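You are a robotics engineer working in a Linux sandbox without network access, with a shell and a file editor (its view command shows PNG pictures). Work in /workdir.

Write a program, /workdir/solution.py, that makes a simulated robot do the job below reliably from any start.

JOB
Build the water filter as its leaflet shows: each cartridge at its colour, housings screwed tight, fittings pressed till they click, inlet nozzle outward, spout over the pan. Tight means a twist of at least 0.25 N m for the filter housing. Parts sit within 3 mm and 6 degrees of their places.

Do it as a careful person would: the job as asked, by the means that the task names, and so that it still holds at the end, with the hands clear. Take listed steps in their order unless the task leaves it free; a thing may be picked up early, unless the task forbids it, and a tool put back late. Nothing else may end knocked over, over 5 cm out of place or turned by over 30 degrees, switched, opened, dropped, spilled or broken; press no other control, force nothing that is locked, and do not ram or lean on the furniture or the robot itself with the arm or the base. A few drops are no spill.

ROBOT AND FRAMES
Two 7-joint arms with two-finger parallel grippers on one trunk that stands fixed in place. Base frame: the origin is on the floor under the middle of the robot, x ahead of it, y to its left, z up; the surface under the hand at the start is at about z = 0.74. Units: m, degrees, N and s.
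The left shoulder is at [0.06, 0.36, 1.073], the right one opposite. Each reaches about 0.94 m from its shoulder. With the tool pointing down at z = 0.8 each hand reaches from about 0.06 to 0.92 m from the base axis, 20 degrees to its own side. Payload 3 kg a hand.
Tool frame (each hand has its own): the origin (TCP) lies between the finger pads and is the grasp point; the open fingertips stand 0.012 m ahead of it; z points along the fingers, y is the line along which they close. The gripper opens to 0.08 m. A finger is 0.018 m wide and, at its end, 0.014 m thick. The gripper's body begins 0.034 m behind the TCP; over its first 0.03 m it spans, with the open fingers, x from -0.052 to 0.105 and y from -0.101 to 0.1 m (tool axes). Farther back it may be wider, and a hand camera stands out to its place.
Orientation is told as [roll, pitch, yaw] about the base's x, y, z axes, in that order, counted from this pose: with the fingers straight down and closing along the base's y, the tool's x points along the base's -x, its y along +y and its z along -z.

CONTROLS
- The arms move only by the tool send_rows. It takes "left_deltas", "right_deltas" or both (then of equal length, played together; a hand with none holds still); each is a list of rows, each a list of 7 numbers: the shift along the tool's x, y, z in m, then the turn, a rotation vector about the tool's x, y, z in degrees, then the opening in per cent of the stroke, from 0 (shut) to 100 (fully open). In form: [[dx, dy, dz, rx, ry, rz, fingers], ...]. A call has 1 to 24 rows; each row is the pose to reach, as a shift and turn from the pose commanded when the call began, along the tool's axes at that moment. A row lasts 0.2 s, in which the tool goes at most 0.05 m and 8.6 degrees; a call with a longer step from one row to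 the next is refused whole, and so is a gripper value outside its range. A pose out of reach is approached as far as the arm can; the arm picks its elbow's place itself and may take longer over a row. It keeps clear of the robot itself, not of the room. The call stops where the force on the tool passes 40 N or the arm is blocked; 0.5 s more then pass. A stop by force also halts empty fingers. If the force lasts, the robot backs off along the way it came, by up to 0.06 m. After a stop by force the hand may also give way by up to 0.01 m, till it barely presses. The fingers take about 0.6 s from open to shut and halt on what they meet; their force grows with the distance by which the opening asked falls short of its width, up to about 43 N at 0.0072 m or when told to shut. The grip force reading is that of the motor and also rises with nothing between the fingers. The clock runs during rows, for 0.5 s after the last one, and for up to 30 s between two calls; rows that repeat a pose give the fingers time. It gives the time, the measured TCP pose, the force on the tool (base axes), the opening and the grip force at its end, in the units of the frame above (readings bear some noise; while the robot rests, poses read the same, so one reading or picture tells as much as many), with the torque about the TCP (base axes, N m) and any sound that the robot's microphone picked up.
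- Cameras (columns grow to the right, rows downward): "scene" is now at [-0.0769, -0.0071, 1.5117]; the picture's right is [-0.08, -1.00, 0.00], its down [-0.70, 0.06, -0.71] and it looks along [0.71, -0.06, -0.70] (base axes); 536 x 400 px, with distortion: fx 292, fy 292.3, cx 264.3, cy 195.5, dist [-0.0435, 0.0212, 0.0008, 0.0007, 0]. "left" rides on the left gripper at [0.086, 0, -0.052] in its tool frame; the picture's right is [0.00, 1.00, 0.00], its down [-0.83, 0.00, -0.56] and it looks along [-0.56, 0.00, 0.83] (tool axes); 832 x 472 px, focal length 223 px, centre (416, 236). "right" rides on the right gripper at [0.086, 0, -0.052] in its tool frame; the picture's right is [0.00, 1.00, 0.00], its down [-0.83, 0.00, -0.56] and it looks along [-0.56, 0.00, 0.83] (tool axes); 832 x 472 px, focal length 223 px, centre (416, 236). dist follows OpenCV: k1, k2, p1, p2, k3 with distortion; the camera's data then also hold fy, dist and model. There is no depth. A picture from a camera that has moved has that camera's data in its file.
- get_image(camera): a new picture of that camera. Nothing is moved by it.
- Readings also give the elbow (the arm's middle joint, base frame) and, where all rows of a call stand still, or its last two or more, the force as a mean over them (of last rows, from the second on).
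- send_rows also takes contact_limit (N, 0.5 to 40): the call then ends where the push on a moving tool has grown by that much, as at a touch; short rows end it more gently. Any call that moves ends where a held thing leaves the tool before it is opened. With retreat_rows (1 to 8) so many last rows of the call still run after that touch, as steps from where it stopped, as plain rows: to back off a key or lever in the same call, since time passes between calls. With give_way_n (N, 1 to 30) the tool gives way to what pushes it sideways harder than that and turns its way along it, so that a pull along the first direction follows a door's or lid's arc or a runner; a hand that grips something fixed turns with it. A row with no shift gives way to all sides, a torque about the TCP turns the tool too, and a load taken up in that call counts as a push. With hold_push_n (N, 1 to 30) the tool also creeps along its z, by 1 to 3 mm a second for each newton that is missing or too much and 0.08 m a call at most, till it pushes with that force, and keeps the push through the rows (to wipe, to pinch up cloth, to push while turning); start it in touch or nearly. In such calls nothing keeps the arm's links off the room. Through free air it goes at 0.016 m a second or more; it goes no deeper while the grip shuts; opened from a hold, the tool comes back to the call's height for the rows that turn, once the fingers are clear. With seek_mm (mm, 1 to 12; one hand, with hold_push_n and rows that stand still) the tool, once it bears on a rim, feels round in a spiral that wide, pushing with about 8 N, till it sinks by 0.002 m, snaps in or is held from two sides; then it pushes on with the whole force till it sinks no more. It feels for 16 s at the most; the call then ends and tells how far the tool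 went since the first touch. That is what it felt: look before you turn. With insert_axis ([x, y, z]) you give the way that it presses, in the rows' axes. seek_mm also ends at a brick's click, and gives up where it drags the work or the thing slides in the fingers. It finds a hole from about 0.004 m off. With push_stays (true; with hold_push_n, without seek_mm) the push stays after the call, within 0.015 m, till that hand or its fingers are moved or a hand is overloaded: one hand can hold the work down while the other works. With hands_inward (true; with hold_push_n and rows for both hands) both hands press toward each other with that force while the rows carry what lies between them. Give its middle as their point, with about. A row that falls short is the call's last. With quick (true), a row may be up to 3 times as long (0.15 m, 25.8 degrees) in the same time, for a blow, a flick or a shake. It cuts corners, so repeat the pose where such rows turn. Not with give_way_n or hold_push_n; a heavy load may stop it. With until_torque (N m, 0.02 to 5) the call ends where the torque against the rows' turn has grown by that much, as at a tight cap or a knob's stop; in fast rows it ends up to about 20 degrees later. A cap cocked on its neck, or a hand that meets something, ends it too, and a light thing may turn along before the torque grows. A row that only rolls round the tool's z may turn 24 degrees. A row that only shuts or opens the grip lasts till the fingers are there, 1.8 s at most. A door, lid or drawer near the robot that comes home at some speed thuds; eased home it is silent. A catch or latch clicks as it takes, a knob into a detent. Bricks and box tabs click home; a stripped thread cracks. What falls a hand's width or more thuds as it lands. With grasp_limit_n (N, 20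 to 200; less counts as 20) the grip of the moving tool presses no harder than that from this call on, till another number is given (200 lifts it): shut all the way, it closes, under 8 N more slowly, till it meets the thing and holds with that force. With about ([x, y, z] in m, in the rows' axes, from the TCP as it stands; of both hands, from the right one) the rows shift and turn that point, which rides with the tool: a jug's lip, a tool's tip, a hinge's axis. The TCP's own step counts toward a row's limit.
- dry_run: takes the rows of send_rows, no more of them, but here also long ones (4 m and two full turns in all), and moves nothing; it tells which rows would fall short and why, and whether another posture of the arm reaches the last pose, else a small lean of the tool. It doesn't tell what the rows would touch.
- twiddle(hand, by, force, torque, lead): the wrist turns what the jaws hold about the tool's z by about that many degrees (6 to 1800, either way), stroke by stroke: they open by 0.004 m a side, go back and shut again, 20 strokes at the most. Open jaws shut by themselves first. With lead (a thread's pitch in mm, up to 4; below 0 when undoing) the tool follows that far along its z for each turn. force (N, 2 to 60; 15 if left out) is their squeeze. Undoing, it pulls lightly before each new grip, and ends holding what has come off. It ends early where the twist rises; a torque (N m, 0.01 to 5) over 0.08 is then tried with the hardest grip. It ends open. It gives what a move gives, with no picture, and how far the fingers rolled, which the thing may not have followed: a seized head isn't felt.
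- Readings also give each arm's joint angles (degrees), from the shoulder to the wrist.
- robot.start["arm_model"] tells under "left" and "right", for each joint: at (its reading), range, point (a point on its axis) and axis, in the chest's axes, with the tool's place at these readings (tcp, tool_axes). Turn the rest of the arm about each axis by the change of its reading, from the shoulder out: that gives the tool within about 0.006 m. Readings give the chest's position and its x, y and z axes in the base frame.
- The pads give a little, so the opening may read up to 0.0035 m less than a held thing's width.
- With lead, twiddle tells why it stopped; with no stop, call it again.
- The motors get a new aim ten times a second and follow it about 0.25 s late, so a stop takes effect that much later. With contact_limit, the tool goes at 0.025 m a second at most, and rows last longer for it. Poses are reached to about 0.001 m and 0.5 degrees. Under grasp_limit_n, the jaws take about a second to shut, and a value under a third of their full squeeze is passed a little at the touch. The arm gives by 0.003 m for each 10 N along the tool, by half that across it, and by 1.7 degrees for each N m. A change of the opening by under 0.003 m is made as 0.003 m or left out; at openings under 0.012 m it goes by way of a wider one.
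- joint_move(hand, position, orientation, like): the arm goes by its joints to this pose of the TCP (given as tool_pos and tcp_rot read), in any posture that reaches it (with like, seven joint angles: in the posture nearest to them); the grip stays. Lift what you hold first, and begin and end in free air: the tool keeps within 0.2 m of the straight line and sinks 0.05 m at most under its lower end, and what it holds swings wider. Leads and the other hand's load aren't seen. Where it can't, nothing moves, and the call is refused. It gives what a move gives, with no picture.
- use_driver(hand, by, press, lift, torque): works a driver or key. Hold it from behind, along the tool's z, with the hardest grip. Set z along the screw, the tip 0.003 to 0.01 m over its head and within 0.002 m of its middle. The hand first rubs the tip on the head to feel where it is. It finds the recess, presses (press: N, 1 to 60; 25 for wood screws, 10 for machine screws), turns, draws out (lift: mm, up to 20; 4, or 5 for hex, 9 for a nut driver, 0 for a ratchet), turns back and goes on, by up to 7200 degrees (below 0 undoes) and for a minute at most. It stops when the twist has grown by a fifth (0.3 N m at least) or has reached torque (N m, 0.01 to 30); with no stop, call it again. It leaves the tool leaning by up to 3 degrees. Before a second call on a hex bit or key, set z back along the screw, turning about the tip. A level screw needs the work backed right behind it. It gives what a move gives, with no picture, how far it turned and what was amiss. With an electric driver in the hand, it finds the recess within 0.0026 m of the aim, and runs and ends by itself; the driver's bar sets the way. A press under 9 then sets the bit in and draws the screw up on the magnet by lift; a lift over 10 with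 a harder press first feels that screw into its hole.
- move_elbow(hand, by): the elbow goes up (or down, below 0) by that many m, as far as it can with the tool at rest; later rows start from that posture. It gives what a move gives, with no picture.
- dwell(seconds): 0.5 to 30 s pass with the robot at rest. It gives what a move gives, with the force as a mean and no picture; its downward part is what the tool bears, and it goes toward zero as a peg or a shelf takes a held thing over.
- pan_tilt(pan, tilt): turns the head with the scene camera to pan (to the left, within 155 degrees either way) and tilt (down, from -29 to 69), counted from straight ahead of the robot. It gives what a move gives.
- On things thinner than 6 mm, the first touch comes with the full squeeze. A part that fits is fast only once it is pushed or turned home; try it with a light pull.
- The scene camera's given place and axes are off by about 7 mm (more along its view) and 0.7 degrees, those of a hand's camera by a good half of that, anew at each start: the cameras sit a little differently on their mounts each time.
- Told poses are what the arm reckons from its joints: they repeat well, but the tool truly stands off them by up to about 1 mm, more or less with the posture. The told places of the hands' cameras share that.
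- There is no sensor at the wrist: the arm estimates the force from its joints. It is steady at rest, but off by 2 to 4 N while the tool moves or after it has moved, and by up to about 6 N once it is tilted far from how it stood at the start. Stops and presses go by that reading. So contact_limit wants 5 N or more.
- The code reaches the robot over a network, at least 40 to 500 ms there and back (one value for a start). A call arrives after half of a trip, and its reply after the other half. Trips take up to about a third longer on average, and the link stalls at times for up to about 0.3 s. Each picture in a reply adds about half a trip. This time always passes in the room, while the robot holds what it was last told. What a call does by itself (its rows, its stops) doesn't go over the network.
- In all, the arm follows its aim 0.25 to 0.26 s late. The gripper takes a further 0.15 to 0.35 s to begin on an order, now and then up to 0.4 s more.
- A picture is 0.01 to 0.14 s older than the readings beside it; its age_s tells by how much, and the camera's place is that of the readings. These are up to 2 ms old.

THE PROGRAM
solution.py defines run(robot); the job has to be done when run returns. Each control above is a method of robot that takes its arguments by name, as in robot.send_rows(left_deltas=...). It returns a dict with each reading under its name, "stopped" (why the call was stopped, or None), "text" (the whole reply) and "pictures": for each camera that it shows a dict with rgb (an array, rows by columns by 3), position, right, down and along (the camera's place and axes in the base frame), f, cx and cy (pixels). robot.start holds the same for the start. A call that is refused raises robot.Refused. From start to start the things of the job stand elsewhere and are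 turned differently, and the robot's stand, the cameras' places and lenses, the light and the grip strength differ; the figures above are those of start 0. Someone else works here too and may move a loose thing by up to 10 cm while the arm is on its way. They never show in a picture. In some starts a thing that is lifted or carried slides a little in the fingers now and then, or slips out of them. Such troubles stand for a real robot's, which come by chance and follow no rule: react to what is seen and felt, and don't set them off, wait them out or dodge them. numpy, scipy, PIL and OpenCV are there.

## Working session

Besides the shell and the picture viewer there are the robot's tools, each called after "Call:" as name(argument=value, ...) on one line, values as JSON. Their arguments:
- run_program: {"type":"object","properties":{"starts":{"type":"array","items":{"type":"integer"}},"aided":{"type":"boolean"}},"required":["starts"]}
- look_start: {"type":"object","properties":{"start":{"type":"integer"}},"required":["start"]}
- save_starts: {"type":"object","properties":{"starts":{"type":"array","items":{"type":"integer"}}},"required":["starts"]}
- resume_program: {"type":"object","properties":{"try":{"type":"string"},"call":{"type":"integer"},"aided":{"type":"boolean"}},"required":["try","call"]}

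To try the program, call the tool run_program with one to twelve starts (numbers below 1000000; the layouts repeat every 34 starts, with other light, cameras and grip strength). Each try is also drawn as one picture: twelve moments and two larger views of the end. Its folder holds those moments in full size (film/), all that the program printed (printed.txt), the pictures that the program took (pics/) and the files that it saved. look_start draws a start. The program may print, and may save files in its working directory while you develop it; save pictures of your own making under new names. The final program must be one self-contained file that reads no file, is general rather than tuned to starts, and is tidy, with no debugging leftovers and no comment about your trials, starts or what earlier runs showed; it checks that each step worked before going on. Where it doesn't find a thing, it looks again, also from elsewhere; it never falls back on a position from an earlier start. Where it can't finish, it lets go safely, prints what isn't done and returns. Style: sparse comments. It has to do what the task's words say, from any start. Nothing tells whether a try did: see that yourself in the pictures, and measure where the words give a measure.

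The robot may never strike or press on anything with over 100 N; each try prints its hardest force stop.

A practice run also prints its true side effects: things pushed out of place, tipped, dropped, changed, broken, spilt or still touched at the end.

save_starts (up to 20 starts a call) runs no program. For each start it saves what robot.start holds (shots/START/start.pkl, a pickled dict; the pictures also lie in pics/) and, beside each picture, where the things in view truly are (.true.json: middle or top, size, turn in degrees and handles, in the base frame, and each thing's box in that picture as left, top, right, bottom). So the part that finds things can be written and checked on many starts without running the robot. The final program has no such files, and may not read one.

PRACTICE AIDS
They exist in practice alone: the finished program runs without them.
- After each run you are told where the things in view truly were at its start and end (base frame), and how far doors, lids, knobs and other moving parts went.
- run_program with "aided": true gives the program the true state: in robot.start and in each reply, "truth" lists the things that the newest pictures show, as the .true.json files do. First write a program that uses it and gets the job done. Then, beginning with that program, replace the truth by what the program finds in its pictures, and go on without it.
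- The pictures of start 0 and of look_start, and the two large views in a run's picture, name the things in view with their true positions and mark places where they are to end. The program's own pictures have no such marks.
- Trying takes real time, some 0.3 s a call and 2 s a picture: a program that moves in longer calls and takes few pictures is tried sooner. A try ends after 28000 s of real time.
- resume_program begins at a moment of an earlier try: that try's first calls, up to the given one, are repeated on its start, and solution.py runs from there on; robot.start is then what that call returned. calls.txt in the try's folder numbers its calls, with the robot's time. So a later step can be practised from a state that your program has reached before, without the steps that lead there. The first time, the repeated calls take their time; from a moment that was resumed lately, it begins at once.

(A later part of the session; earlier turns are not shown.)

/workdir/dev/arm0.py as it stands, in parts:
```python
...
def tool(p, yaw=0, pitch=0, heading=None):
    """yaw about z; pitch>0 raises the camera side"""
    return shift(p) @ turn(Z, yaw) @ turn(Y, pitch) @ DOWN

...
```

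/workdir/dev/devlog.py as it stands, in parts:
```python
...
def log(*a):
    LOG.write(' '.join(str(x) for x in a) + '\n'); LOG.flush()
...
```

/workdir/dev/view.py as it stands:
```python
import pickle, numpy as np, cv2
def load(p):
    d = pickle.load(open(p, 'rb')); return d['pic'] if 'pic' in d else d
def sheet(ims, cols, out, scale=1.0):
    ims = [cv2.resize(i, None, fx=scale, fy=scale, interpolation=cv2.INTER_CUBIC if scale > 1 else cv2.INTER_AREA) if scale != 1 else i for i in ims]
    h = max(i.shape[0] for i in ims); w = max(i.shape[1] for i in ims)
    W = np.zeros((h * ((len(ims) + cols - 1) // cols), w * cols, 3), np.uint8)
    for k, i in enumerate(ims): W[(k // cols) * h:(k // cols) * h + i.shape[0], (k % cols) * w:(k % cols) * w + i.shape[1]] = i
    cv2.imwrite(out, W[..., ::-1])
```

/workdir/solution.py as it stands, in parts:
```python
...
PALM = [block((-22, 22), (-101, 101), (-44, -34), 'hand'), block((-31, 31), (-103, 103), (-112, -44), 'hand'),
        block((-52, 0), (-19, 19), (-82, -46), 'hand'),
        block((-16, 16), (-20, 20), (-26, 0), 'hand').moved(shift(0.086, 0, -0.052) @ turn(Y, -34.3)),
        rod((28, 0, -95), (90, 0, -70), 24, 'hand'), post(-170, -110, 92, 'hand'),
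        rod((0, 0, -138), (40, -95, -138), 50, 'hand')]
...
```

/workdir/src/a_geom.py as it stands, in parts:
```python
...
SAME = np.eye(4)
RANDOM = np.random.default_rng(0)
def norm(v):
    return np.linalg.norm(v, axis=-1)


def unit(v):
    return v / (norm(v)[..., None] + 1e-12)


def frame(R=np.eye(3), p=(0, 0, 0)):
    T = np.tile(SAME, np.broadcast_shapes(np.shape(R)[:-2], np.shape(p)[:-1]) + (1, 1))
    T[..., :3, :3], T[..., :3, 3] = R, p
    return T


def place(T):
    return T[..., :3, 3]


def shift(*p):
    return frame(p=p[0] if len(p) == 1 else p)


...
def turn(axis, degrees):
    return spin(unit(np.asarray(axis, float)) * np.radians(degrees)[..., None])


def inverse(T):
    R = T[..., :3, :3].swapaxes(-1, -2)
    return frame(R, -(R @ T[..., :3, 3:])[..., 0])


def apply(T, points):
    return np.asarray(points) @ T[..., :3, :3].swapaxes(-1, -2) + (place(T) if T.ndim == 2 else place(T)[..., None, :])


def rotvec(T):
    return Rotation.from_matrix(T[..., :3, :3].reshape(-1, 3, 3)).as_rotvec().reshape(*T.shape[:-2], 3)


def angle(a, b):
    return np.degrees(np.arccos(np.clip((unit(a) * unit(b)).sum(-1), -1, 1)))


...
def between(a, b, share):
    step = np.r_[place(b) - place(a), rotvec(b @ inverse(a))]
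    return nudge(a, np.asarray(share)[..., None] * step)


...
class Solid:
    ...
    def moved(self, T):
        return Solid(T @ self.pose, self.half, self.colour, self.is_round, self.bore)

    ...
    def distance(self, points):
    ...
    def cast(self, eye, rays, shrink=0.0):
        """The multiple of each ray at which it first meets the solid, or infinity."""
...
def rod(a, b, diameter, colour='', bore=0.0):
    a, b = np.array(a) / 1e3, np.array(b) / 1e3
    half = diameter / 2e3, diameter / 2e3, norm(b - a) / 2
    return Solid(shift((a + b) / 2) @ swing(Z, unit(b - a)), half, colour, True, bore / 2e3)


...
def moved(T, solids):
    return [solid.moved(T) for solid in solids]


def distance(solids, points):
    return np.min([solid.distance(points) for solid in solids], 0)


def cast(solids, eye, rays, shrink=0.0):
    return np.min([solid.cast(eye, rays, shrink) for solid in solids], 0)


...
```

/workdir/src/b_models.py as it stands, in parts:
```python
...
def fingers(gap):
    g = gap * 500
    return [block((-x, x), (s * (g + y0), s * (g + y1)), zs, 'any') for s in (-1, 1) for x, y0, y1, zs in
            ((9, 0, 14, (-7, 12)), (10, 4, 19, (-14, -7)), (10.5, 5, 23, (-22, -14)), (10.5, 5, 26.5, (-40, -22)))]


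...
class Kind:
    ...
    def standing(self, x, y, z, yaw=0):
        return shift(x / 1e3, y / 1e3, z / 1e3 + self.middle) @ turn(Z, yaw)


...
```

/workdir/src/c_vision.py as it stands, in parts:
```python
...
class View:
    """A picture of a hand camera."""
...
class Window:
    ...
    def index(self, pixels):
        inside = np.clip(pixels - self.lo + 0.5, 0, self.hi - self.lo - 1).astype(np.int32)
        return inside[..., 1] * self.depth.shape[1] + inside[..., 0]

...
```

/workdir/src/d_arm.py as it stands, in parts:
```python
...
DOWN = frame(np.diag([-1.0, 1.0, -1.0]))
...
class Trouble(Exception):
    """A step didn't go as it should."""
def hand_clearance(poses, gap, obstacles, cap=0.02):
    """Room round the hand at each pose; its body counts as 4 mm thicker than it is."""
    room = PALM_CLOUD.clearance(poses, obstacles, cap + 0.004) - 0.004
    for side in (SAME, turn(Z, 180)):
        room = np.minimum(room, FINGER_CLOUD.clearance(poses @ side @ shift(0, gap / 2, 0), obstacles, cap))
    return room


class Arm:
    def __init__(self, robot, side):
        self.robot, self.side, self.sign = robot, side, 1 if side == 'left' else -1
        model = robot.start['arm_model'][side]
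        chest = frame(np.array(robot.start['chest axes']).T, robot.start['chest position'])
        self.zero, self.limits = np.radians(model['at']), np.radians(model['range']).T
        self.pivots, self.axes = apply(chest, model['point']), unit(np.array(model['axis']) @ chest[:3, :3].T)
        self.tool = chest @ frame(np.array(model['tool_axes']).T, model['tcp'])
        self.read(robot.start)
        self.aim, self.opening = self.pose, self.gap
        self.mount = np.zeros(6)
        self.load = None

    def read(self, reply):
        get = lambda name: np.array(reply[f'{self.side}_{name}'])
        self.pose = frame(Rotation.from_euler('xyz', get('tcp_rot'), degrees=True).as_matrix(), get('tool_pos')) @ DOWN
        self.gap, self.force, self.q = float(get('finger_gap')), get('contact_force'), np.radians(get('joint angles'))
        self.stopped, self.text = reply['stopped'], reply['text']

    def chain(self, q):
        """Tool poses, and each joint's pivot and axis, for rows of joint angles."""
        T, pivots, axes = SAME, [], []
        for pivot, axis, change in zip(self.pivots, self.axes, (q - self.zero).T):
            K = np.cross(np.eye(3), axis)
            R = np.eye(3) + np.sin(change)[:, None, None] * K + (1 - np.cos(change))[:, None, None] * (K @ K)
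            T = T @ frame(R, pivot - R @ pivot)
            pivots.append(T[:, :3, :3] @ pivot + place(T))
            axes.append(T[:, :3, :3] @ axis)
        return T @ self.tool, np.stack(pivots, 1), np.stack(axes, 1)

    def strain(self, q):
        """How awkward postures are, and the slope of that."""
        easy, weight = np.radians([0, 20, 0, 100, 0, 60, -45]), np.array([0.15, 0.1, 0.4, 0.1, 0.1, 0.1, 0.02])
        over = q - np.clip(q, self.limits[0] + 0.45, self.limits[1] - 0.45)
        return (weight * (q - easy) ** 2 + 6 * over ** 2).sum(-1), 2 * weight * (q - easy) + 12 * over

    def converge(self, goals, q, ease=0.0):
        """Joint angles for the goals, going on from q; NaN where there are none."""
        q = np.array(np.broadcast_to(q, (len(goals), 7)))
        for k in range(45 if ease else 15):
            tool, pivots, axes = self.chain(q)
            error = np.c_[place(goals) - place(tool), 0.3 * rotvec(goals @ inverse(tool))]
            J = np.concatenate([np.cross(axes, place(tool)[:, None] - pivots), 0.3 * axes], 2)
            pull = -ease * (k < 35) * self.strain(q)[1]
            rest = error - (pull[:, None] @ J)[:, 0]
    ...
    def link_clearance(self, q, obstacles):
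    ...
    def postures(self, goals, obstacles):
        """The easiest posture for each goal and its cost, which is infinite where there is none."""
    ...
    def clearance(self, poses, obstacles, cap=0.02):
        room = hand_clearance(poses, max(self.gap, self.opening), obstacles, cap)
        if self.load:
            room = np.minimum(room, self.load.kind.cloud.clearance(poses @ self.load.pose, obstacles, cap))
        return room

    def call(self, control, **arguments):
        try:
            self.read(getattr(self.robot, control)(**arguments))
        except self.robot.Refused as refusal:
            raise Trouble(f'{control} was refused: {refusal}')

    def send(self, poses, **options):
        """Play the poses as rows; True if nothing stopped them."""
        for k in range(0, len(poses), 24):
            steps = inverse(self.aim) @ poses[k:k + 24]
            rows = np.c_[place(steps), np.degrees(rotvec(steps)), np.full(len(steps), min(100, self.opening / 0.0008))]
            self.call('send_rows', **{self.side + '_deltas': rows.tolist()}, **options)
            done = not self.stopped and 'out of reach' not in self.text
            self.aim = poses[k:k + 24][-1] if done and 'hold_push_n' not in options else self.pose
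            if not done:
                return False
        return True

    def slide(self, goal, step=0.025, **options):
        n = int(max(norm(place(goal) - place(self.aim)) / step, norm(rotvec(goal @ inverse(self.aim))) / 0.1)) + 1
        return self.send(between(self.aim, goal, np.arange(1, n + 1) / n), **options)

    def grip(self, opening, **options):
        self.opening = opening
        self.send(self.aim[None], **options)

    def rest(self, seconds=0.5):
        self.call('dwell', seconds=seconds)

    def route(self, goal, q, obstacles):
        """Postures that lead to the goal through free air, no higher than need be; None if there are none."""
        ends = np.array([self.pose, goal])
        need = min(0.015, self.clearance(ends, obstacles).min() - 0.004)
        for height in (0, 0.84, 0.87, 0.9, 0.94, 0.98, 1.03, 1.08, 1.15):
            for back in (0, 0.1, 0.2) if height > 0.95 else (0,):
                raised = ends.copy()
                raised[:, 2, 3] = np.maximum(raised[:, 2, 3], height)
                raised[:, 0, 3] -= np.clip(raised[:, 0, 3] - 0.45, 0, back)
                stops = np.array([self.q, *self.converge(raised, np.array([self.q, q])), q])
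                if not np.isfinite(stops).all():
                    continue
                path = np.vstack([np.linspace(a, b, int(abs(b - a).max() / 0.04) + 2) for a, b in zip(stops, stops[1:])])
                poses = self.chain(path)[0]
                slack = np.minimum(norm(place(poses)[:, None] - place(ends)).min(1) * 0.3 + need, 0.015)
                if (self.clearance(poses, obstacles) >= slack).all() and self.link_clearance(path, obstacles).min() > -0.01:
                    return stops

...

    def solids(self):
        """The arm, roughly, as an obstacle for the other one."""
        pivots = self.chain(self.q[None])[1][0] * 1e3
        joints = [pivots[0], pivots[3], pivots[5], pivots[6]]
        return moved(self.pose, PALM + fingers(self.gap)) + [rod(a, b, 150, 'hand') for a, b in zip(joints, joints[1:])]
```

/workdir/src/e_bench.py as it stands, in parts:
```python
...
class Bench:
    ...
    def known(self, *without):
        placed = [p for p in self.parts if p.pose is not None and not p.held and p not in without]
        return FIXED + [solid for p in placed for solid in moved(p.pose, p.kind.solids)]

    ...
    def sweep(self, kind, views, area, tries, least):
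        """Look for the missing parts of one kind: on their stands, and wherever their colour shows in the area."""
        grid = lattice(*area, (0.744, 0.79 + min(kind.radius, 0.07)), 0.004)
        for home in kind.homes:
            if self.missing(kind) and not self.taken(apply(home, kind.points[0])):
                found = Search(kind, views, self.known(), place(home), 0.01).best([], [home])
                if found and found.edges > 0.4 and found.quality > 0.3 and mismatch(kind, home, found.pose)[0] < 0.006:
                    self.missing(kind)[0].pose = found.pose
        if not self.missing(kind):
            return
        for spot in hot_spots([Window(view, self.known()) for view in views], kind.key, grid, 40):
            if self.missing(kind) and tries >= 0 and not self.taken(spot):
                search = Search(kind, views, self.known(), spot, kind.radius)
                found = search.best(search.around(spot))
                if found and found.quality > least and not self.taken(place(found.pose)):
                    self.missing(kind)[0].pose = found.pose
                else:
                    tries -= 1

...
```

```bash
cd /workdir && python - <<'E'
p='src/e_bench.py'; s=open(p).read()
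s=s.replace("if found and found.edges > 0.4 and found.quality > 0.3 and mismatch","if found and found.edges > 0.38 and found.seen > 0.5 and mismatch")
open(p,'w').write(s)

p='src/d_arm.py'; s=open(p).read()
a=s.index("class Arm:"); b=s.index("    def strain(")
s=s[:a]+'''class Arm:
    """One arm. Its anchor turns the poses it tells into the frame of the filter's base; its mount is the camera's pose on the tool."""

    def __init__(self, robot, side):
        self.robot, self.side, self.sign = robot, side, 1 if side == 'left' else -1
        model, picture = robot.start['arm_model'][side], robot.start['pictures'][side]
        chest = frame(np.array(robot.start['chest axes']).T, robot.start['chest position'])
        self.zero, self.limits = np.radians(model['at']), np.radians(model['range']).T
        self.pivots, self.axes = apply(chest, model['point']), unit(np.array(model['axis']) @ chest[:3, :3].T)
        self.tool = chest @ frame(np.array(model['tool_axes']).T, model['tcp'])
        self.read(robot.start)
        u, _, v = np.linalg.svd(np.c_[picture['right'], picture['down'], picture['along']])
        self.anchor, self.mount, self.balance = SAME, inverse(self.told) @ frame(u @ v, picture['position']), np.ones(3)
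        self.opening, self.load, self.heard = self.gap, None, ''

    @property
    def pose(self):
        return self.anchor @ self.told

    def read(self, reply):
        get = lambda name: np.array(reply[f'{self.side}_{name}'])
        self.told = frame(Rotation.from_euler('xyz', get('tcp_rot'), degrees=True).as_matrix(), get('tool_pos')) @ DOWN
        self.gap, self.force, self.q = float(get('finger_gap')), get('contact_force'), np.radians(get('joint angles'))
        self.stopped, self.text = reply['stopped'], reply['text']

    def chain(self, q):
        """Tool poses, and each joint's pivot and axis, for rows of joint angles."""
        T, pivots, axes = self.anchor, [], []
        for pivot, axis, change in zip(self.pivots, self.axes, (q - self.zero).T):
            K = np.cross(np.eye(3), axis)
            R = np.eye(3) + np.sin(change)[:, None, None] * K + (1 - np.cos(change))[:, None, None] * (K @ K)
            T = T @ frame(R, pivot - R @ pivot)
            pivots.append(T[:, :3, :3] @ pivot + place(T))
            axes.append(T[:, :3, :3] @ axis)
        return T @ self.tool, np.stack(pivots, 1), np.stack(axes, 1)

'''+s[b:]
a=s.index("    def send(self"); b=s.index("    def solids(self")
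s=s[:a]+'''    def send(self, poses, **options):
        """Play the poses as rows; True if nothing stopped them."""
        for k in range(0, len(poses), 24):
            steps = inverse(self.pose) @ poses[k:k + 24]
            rows = np.c_[place(steps), np.degrees(rotvec(steps)), np.full(len(steps), min(100, self.opening / 0.0008))]
            self.call('send_rows', **{self.side + '_deltas': rows.tolist()}, **options)
            if self.stopped or 'out of reach' in self.text:
                return False
        return True

    def slide(self, goal, step=0.02, **options):
        n = int(max(norm(place(goal) - place(self.pose)) / step, norm(rotvec(goal @ inverse(self.pose))) / 0.1)) + 1
        return self.send(between(self.pose, goal, np.arange(1, n + 1) / n), **options)

    def settle(self, goal):
        """Go to a pose close by, as exactly as the readings tell."""
        for _ in range(3):
            if norm(place(goal) - place(self.pose)) < 0.0003 and norm(rotvec(goal @ inverse(self.pose))) < 0.005:
                return
            if not self.slide(goal):
                raise Trouble(f'the arm did not get there: {self.stopped}')

    def grip(self, opening, **options):
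        self.opening = opening
        self.send(self.pose[None], **options)

    def rest(self, seconds=0.5):
        self.call('dwell', seconds=seconds)

    def look(self):
        self.rest()
        return View(self, self.robot.get_image(camera=self.side)['pictures'][self.side])

    def route(self, goal, q, obstacles):
        """Postures that lead to the goal through free air, no higher than need be; None if there are none."""
        ends, tight = self.chain(np.array([self.q, q]))[0], min(0, self.link_clearance(self.q[None], obstacles)[0])
        need = np.minimum(0.015, self.clearance(ends, obstacles) - 0.003)
        for height in (0, 0.82, 0.84, 0.86, 0.88, 0.91, 0.94, 0.98, 1.03, 1.08, 1.15):
            for back in (0, 0.1, 0.2, 0.3) if height > 0.95 else (0,):
                raised = ends.copy()
                raised[:, 2, 3] = np.maximum(raised[:, 2, 3], height)
                drawn = raised.copy()
                drawn[:, 0, 3] -= np.clip(drawn[:, 0, 3] + 0.2, 0, back)
                corners = self.converge(np.array([raised[0], drawn[0], drawn[1], raised[1]]), np.array([self.q, self.q, q, q]))
                stops = np.array([self.q, *corners[np.isfinite(corners[:, 0])], q])
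                path = np.vstack([np.linspace(a, b, int(abs(b - a).max() / 0.025) + 2) for a, b in zip(stops, stops[1:])])
                poses = self.chain(path)[0]
                slack = np.minimum((norm(place(poses)[:, None, :2] - place(ends)[:, :2]) * 0.3 + need).min(1), 0.015)
                if self.link_clearance(path, obstacles).min() > tight - 0.01 and (self.clearance(poses, obstacles) >= slack).all():
                    return stops

    def travel(self, goal, q, obstacles):
        stops = self.route(goal, q, obstacles)
        if stops is None:
            raise Trouble('there is no free way')
        path = [p for a, b in zip(stops, stops[1:]) if abs(b - a).max() > 0.02
                for p in np.linspace(a, b, int(abs(b - a).max() / 1.2) + 2)[1:]] or [q]
        for pose, like in zip([*self.chain(np.array(path))[0][:-1], goal], path):
            told = inverse(self.anchor) @ pose
            self.call('joint_move', hand=self.side, position=place(told).tolist(), like=np.degrees(like).tolist(),
                      orientation=Rotation.from_matrix((told @ DOWN)[:3, :3]).as_euler('xyz', degrees=True).tolist())
            if self.stopped:
                raise Trouble(f'the arm was stopped on its way: {self.stopped}')

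    def reach(self, goal, obstacles):
        q, cost = self.postures(goal[None], obstacles)
        if not np.isfinite(cost[0]):
            raise Trouble('the place is out of reach')
        self.travel(goal, q[0], obstacles)

'''+s[b:]
s=s.replace("rod(a, b, 150, 'hand')","rod(a, b, 150, 'any')")
open(p,'w').write(s)
E
cat > src/f_plan.py <<'E'


# Choosing where to look from, and how to take a part so that it can be put where it has to go.

def lifted(poses, height):
    return shift(Z * np.asarray(height)[..., None]) @ poses


def viewpoints(arm, centre, size, obstacles, others=(), near=0.115):
    """Tool poses from which the camera sees a thing well, and from another side than the other eyes; with their costs."""
    sides = [Z] + [(turn(Z, a) @ turn(Y, t))[:3, 2] for t in (20, 38, 55) for a in range(0, 360, 30)]
    eyes = np.array([centre + side * (near + size) * k for side in sides for k in (1, 1.3, 1.7, 2.2)])
    probes = centre + DIRECTIONS[:100:5] * size * 0.6
    probes = probes[distance(obstacles, probes) > 0] if (distance(obstacles, probes) > 0).any() else probes
    costs = 6 * (cast(obstacles, eyes[:, None], probes - eyes[:, None]) < 0.98).mean(1) + 2 * np.log(norm(eyes - centre))
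    for other in others:
        costs += 3 * np.clip(1 - angle(eyes - centre, other - centre) / 55, 0, 1)
    turns = np.array([turn(Z, yaw) @ turn(Y, pitch) @ DOWN for yaw in range(0, 360, 30) for pitch in (0, 28)])
    tools = (shift(eyes)[:, None] @ turns @ shift(-place(arm.mount))).reshape(-1, 4, 4)
    costs = np.repeat(costs, len(turns)) + 0.3 * (1 + tools[:, 2, 2] > 0.01)
    local = apply(inverse(tools), probes)
    q = apply(inverse(arm.mount), local)
    hidden = cast(fingers(arm.gap) + PALM[:2], place(arm.mount), local - place(arm.mount)) < 1
    costs += 6 * (hidden | (abs(q[..., :2]) > q[..., 2:] * (1.3, 0.8)).any(-1)).mean(1)
    costs += 2 * norm(place(tools) - place(arm.pose)) + 0.35 * norm(rotvec(tools @ inverse(arm.pose)))
    best = np.argsort(costs)[:500]
    best = best[arm.clearance(tools[best], obstacles) > 0.018]
    return tools[best], costs[best]


def comfort(tools):
    """The cost of a tool's lean: none straight down, and infinite from below."""
    lean = angle(tools[..., :3, 2], -Z)
    return np.where(lean < 92, (lean / 60) ** 2, np.inf)


def holds(kind, pose):
    """Ways to hold a part. Each has a width, a middle, and tool poses that differ in place only, with their costs."""
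    level = unit(np.cross(Z, pose[2, :3]) + 1e-6 * X)
    steep = abs(pose[2, 2]) > 0.8
    for line, width, axis in kind.grips:
        across = [axis, -axis] if axis is not None else turn(Z, np.arange(0, 360, 15))[:, :3, :3] @ level
        length, along = norm(line[1] - line[0]), unit(line[1] - line[0])
        points = np.linspace(*line, int(length / 0.001) + 1)
        places = line.mean(0) + along * np.linspace(-1, 1, int(min(length, 0.03) / 0.002) + 7)[:, None] * (length / 2 + 0.007)
        for y in across:
            if abs(pose[2, :3] @ y) > 0.6:
                continue
            aside = np.cross(y, along)
            tcps = (places[:, None] + aside * np.arange(-0.006, 0.007, 0.002)[:, None]).reshape(-1, 3)
            for R in turn(y, np.arange(0, 360, 15 if steep else 7.5))[:, :3, :3] @ np.c_[aside, y, along]:
                if np.isfinite(comfort(pose @ frame(R))):
                    x, _, z = np.moveaxis((points - tcps[:, None]) @ R, -1, 0)
                    depth = np.minimum(0.009 - abs(x), np.minimum(z + 0.006, 0.011 - z))
                    span = np.clip(depth / 0.002, 0, 1).sum(1) * 0.001
                    costs = 2 * np.clip(1 - span / min(length + 0.001, 0.013), 0, 1) + 1.5 * np.clip(1 - depth.max(1) / 0.006, 0, 1) ** 2
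                    costs += 8 * norm(np.cross(tcps, pose[2, :3])) + 20 * abs(tcps @ aside) + 2 * abs(pose[2, :3] @ y)
                    fit = (depth.max(1) > 0.0022) & (span > min(0.0045, length * 0.7))
                    yield Hold(width, line.mean(0), axis, frame(R, tcps[fit]), costs[fit])


class Hold:
    def __init__(self, width, middle, axis, tools, costs):
        self.width, self.middle, self.axis, self.tools, self.costs = width, middle, axis, tools, costs


def room_cost(room):
    return np.where(room > 0.0003, 1.5 * np.clip(1 - room / 0.003, 0, 1) ** 2 + 0.4 * np.clip(1 - room / 0.008, 0, 1), np.inf)


def way_in(tools, gap, obstacles, heights=(0, 0.006, 0.014, 0.025, 0.04, 0.06)):
    """The least room round the open hand on its way straight down to each pose."""
    room = np.full(len(tools), 0.008)
    for height in heights:
        free = room > 0
        room[free] = np.minimum(room[free], hand_clearance(lifted(tools[free], height), gap, obstacles, 0.008))
    return room


class Plan:
    """An arm, a hold and how wide to open for it, the pose where the part is let go, and postures over both places."""

    def __init__(self, cost, arm, hold, tool, gap, target, postures):
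        self.cost, self.arm, self.hold, self.tool, self.gap = cost, arm, hold, tool, gap
        self.target, self.postures = target, postures


class Planner:
    """Plans for one part, as it lies now."""

    def __init__(self, part, obstacles):
        self.part, self.obstacles = part, obstacles
        self.holds = [hold for hold in holds(part.kind, part.pose) if len(hold.costs)]
        self.grasps, self.starts = {}, {}

    def grasp(self, k):
        """Those tool poses of a hold that the hand can get to, with their costs and openings."""
        if k not in self.grasps:
            hold, own = self.holds[k], moved(self.part.pose, self.part.kind.solids)
            tools = self.part.pose @ hold.tools
            free = np.flatnonzero(hand_clearance(tools, hold.width + 0.005, self.obstacles, 0.001) > 0.0003)
            free = free[hand_clearance(tools[free], hold.width + 0.0005, own, 0.001) > -0.0003]
            free = free[np.argsort(hold.costs[free])][:40]
            costs, gaps = np.full(len(free), np.inf), np.zeros(len(free))
            for spare, cost in ((0.016, 0), (0.009, 0.25), (0.005, 0.7)) if len(free) else ():
                gap = min(0.08, hold.width + spare)
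                cost = cost + hold.costs[free] + room_cost(way_in(tools[free], gap, self.obstacles + own) + 0.0)
                gaps[cost < costs], costs = gap, np.minimum(costs, cost)
            best = [n for n in np.argsort(costs)[:16] if np.isfinite(costs[n])]
            self.grasps[k] = hold.tools[free[best]], costs[best], gaps[best]
        return self.grasps[k]

    def best(self, targets, arms, lean=1.0, extra=0.0):
        """The cheapest plan that brings the part to one of the targets, or None. The lean at the target is weighted."""
        turns = np.array([hold.tools[0] for hold in self.holds])
        bounds = (comfort(self.part.pose @ turns) + [hold.costs.min() for hold in self.holds])[:, None]
        bounds = bounds + lean * comfort(targets @ turns[:, None]) + extra
        order = np.argsort(bounds + RANDOM.uniform(0, 0.3, bounds.shape), None)[:np.isfinite(bounds).sum()]
        plans, batch = [], []
        for n, (k, t) in enumerate(zip(*np.unravel_index(order, bounds.shape))):
            tools, costs, gaps = self.grasp(k)
            if len(tools):
                costs = costs + room_cost(way_in(targets[t] @ tools, min(0.08, self.holds[k].width + 0.007), self.obstacles))
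                j = costs.argmin()
                if np.isfinite(costs[j]):
                    cost = costs[j] + bounds[k, t] - self.holds[k].costs.min()
                    batch.append((cost, self.holds[k], tools[j], gaps[j], targets[t]))
            if len(batch) == 40 or batch and n == len(order) - 1:
                plans += self.reachable(batch, arms)
                batch = []
                if plans and (min(plan.cost for plan in plans) < bounds[k, t] + 2.5 or len(plans) > 60):
                    break
        return min(plans, key=lambda plan: plan.cost, default=None)

    def reachable(self, batch, arms):
        plans = []
        ends = np.array([[self.part.pose @ tool, target @ tool] for _, _, tool, _, target in batch]).reshape(-1, 4, 4)
        for arm, bias in arms:
            q, strain = arm.postures(ends, self.obstacles)
            above = arm.converge(lifted(ends, 0.05), np.nan_to_num(q))
            strain = np.where(np.isfinite(above[:, 0]), strain, np.inf).reshape(-1, 2)
            for (cost, *rest), strains, postures in zip(batch, strain, above.reshape(-1, 2, 7)):
                cost += bias + 0.5 * strains.sum() + 0.15 * abs(postures[0] - postures[1]).max()
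                if np.isfinite(cost):
                    plans.append(Plan(cost, arm, *rest, postures))
        return plans
E
cat > dev/plan_t.py <<'E'
import sys; sys.path.insert(0,'/workdir/dev')
from lib import *
class R: pass
def setup(s):
    r=R(); r.start=pickle.load(open(f'/workdir/shots/{s}/start.pkl','rb')); arms=[Arm(r,x) for x in ('left','right')]
    for a in arms: a.anchor=pickle.load(open(f'/workdir/dev/cache/cal{s}{a.side[0].upper()}.pkl','rb'))[1]
    B=Bench()
    for p,(n,T) in zip(B.parts,pickle.load(open(f'/workdir/dev/cache/inv{s}.pkl','rb'))): assert p.kind.name==n; p.pose=T
    return arms,B
def variants(kind,goal):
    T=goal@turn(Z,np.arange(0,360,360/(kind.turns or 12)))
    return np.vstack([T,T@turn(X,180)]) if kind.ends else T
GOAL={LINK:(-50,92,782.3),SIEVE:(-50,150,783),VALVE:(-50,-66,781.1),STOPPER:(-50,-24,782.3),ELBOW:(-50,150,780),HOUSING:(40,40,790)}
if __name__=='__main__':
  for s in map(int,sys.argv[1:]):
    arms,B=setup(s)
    for p in B.parts:
        if p.kind not in GOAL or p.pose is None: continue
        t=time.time(); P=Planner(p,B.known(p)); out=f'{s} {p.kind.name[-7:]:8s} tilt {angle(p.pose[:3,2],Z):3.0f} {(place(p.pose)*1e3).round()} holds {len(P.holds)} {time.time()-t:.1f}s'
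        for name,T in (('direct',variants(p.kind,p.kind.standing(*GOAL[p.kind]))),('stand',p.kind.standing(*((-40,-135,780.5) if p.kind is not HOUSING else (-200,100,740.5)))@turn(Z,np.arange(0,360,30)))):
            t=time.time(); pl=P.best(T,[(a,0) for a in arms])
            out+=f' | {name} '+(f'{pl.cost:.1f} {pl.arm.side[0]} w{pl.hold.width*1e3:.0f}+{(pl.gap-pl.hold.width)*1e3:.0f} lean {angle((p.pose@pl.tool)[:3,2],-Z):.0f},{angle((pl.target@pl.tool)[:3,2],-Z):.0f}' if pl else 'NONE')+f' {time.time()-t:.1f}s'
        print(out,flush=True)
E
export OMP_NUM_THREADS=1 OPENBLAS_NUM_THREADS=1; timeout 550 python dev/plan_t.py 0 1
```

```text
0 housing  tilt  88 [172. 276. 776.] holds 500 0.1s | direct 2.6 l w55+16 lean 21,68 5.2s | stand 2.5 l w55+16 lean 21,68 2.2s
0 housing  tilt   0 [137. 189. 810.] holds 624 0.1s | direct 0.2 l w55+16 lean 0,0 8.0s | stand 0.4 l w55+16 lean 0,0 3.7s
0 housing  tilt  90 [ 89. 401. 777.] holds 500 0.1s | direct NONE 7.4s | stand NONE 3.0s
0 nk tube  tilt  91 [167. -81. 758.] holds 50 0.0s | direct NONE 0.3s | stand NONE 0.0s
0 nk tube  tilt  90 [ 186. -137.  753.] holds 50 0.0s | direct NONE 0.3s | stand NONE 0.0s
0 t elbow  tilt 131 [ 190. -277.  762.] holds 344 0.1s | direct NONE 1.0s | stand NONE 0.0s
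0 t sieve  tilt   2 [  -1. -345.  764.] holds 312 0.1s | direct 0.7 r w11+16 lean 2,0 5.9s | stand 0.2 r w11+16 lean 2,0 2.9s
0 p valve  tilt  89 [ 117. -119.  759.] holds 250 0.0s | direct NONE 1.9s | stand NONE 0.5s
0 stopper  tilt  89 [  12. -217.  757.] holds 250 0.0s | direct NONE 1.4s | stand NONE 0.0s
1 housing  tilt  89 [223. 130. 768.] holds 500 0.1s | direct NONE 2.7s | stand NONE 0.0s
1 housing  tilt  98 [179. 273. 776.] holds 500 0.1s | direct 4.1 l w51+16 lean 17,90 9.0s | stand 4.4 l w51+16 lean 17,90 4.0s
1 housing  tilt  97 [183. 355. 775.] holds 500 0.1s | direct NONE 5.9s | stand NONE 1.9s
1 nk tube  tilt  92 [176.  30. 758.] holds 50 0.0s | direct NONE 2.2s | stand 4.8 l w51+16 lean 2,90 2.9s
1 nk tube  tilt  68 [ 198. -116.  752.] holds 50 0.0s | direct NONE 0.4s | stand NONE 0.0s
1 t elbow  tilt  90 [  67. -282.  763.] holds 250 0.1s | direct NONE 2.5s | stand NONE 0.0s
1 t sieve  tilt 178 [ 175. -325.  764.] holds 312 0.1s | direct 0.7 r w11+16 lean 2,0 8.0s | stand NONE 0.6s
1 p valve  tilt  93 [ 215. -205.  750.] holds 240 0.0s | direct NONE 1.1s | stand NONE 0.0s
1 stopper  tilt  90 [176. -40. 758.] holds 250 0.0s | direct NONE 2.9s | stand NONE 1.0s
```

```bash
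cd /workdir; ls; ls src dev; wc -l src/*.py
```

```text
dev
pics
runs
shots
solution.py
src
start0
dev:
arm0.py
b.sh
ba.py
base.py
build0.sh
cache
d1L.pkl
d1R.pkl
data.py
data7.py
devlog.py
dims.py
e1.py
e2.py
fitparts.py
geom.py
inv.py
lib.py
m1.py
m2.py
m3.py
m4.py
m5.py
meas.py
plan_t.py
view.py

src:
a_geom.py
b_models.py
c_vision.py
d_arm.py
e_bench.py
f_plan.py
  231 src/a_geom.py
  132 src/b_models.py
  378 src/c_vision.py
  183 src/d_arm.py
   55 src/e_bench.py
  146 src/f_plan.py
 1125 total
```

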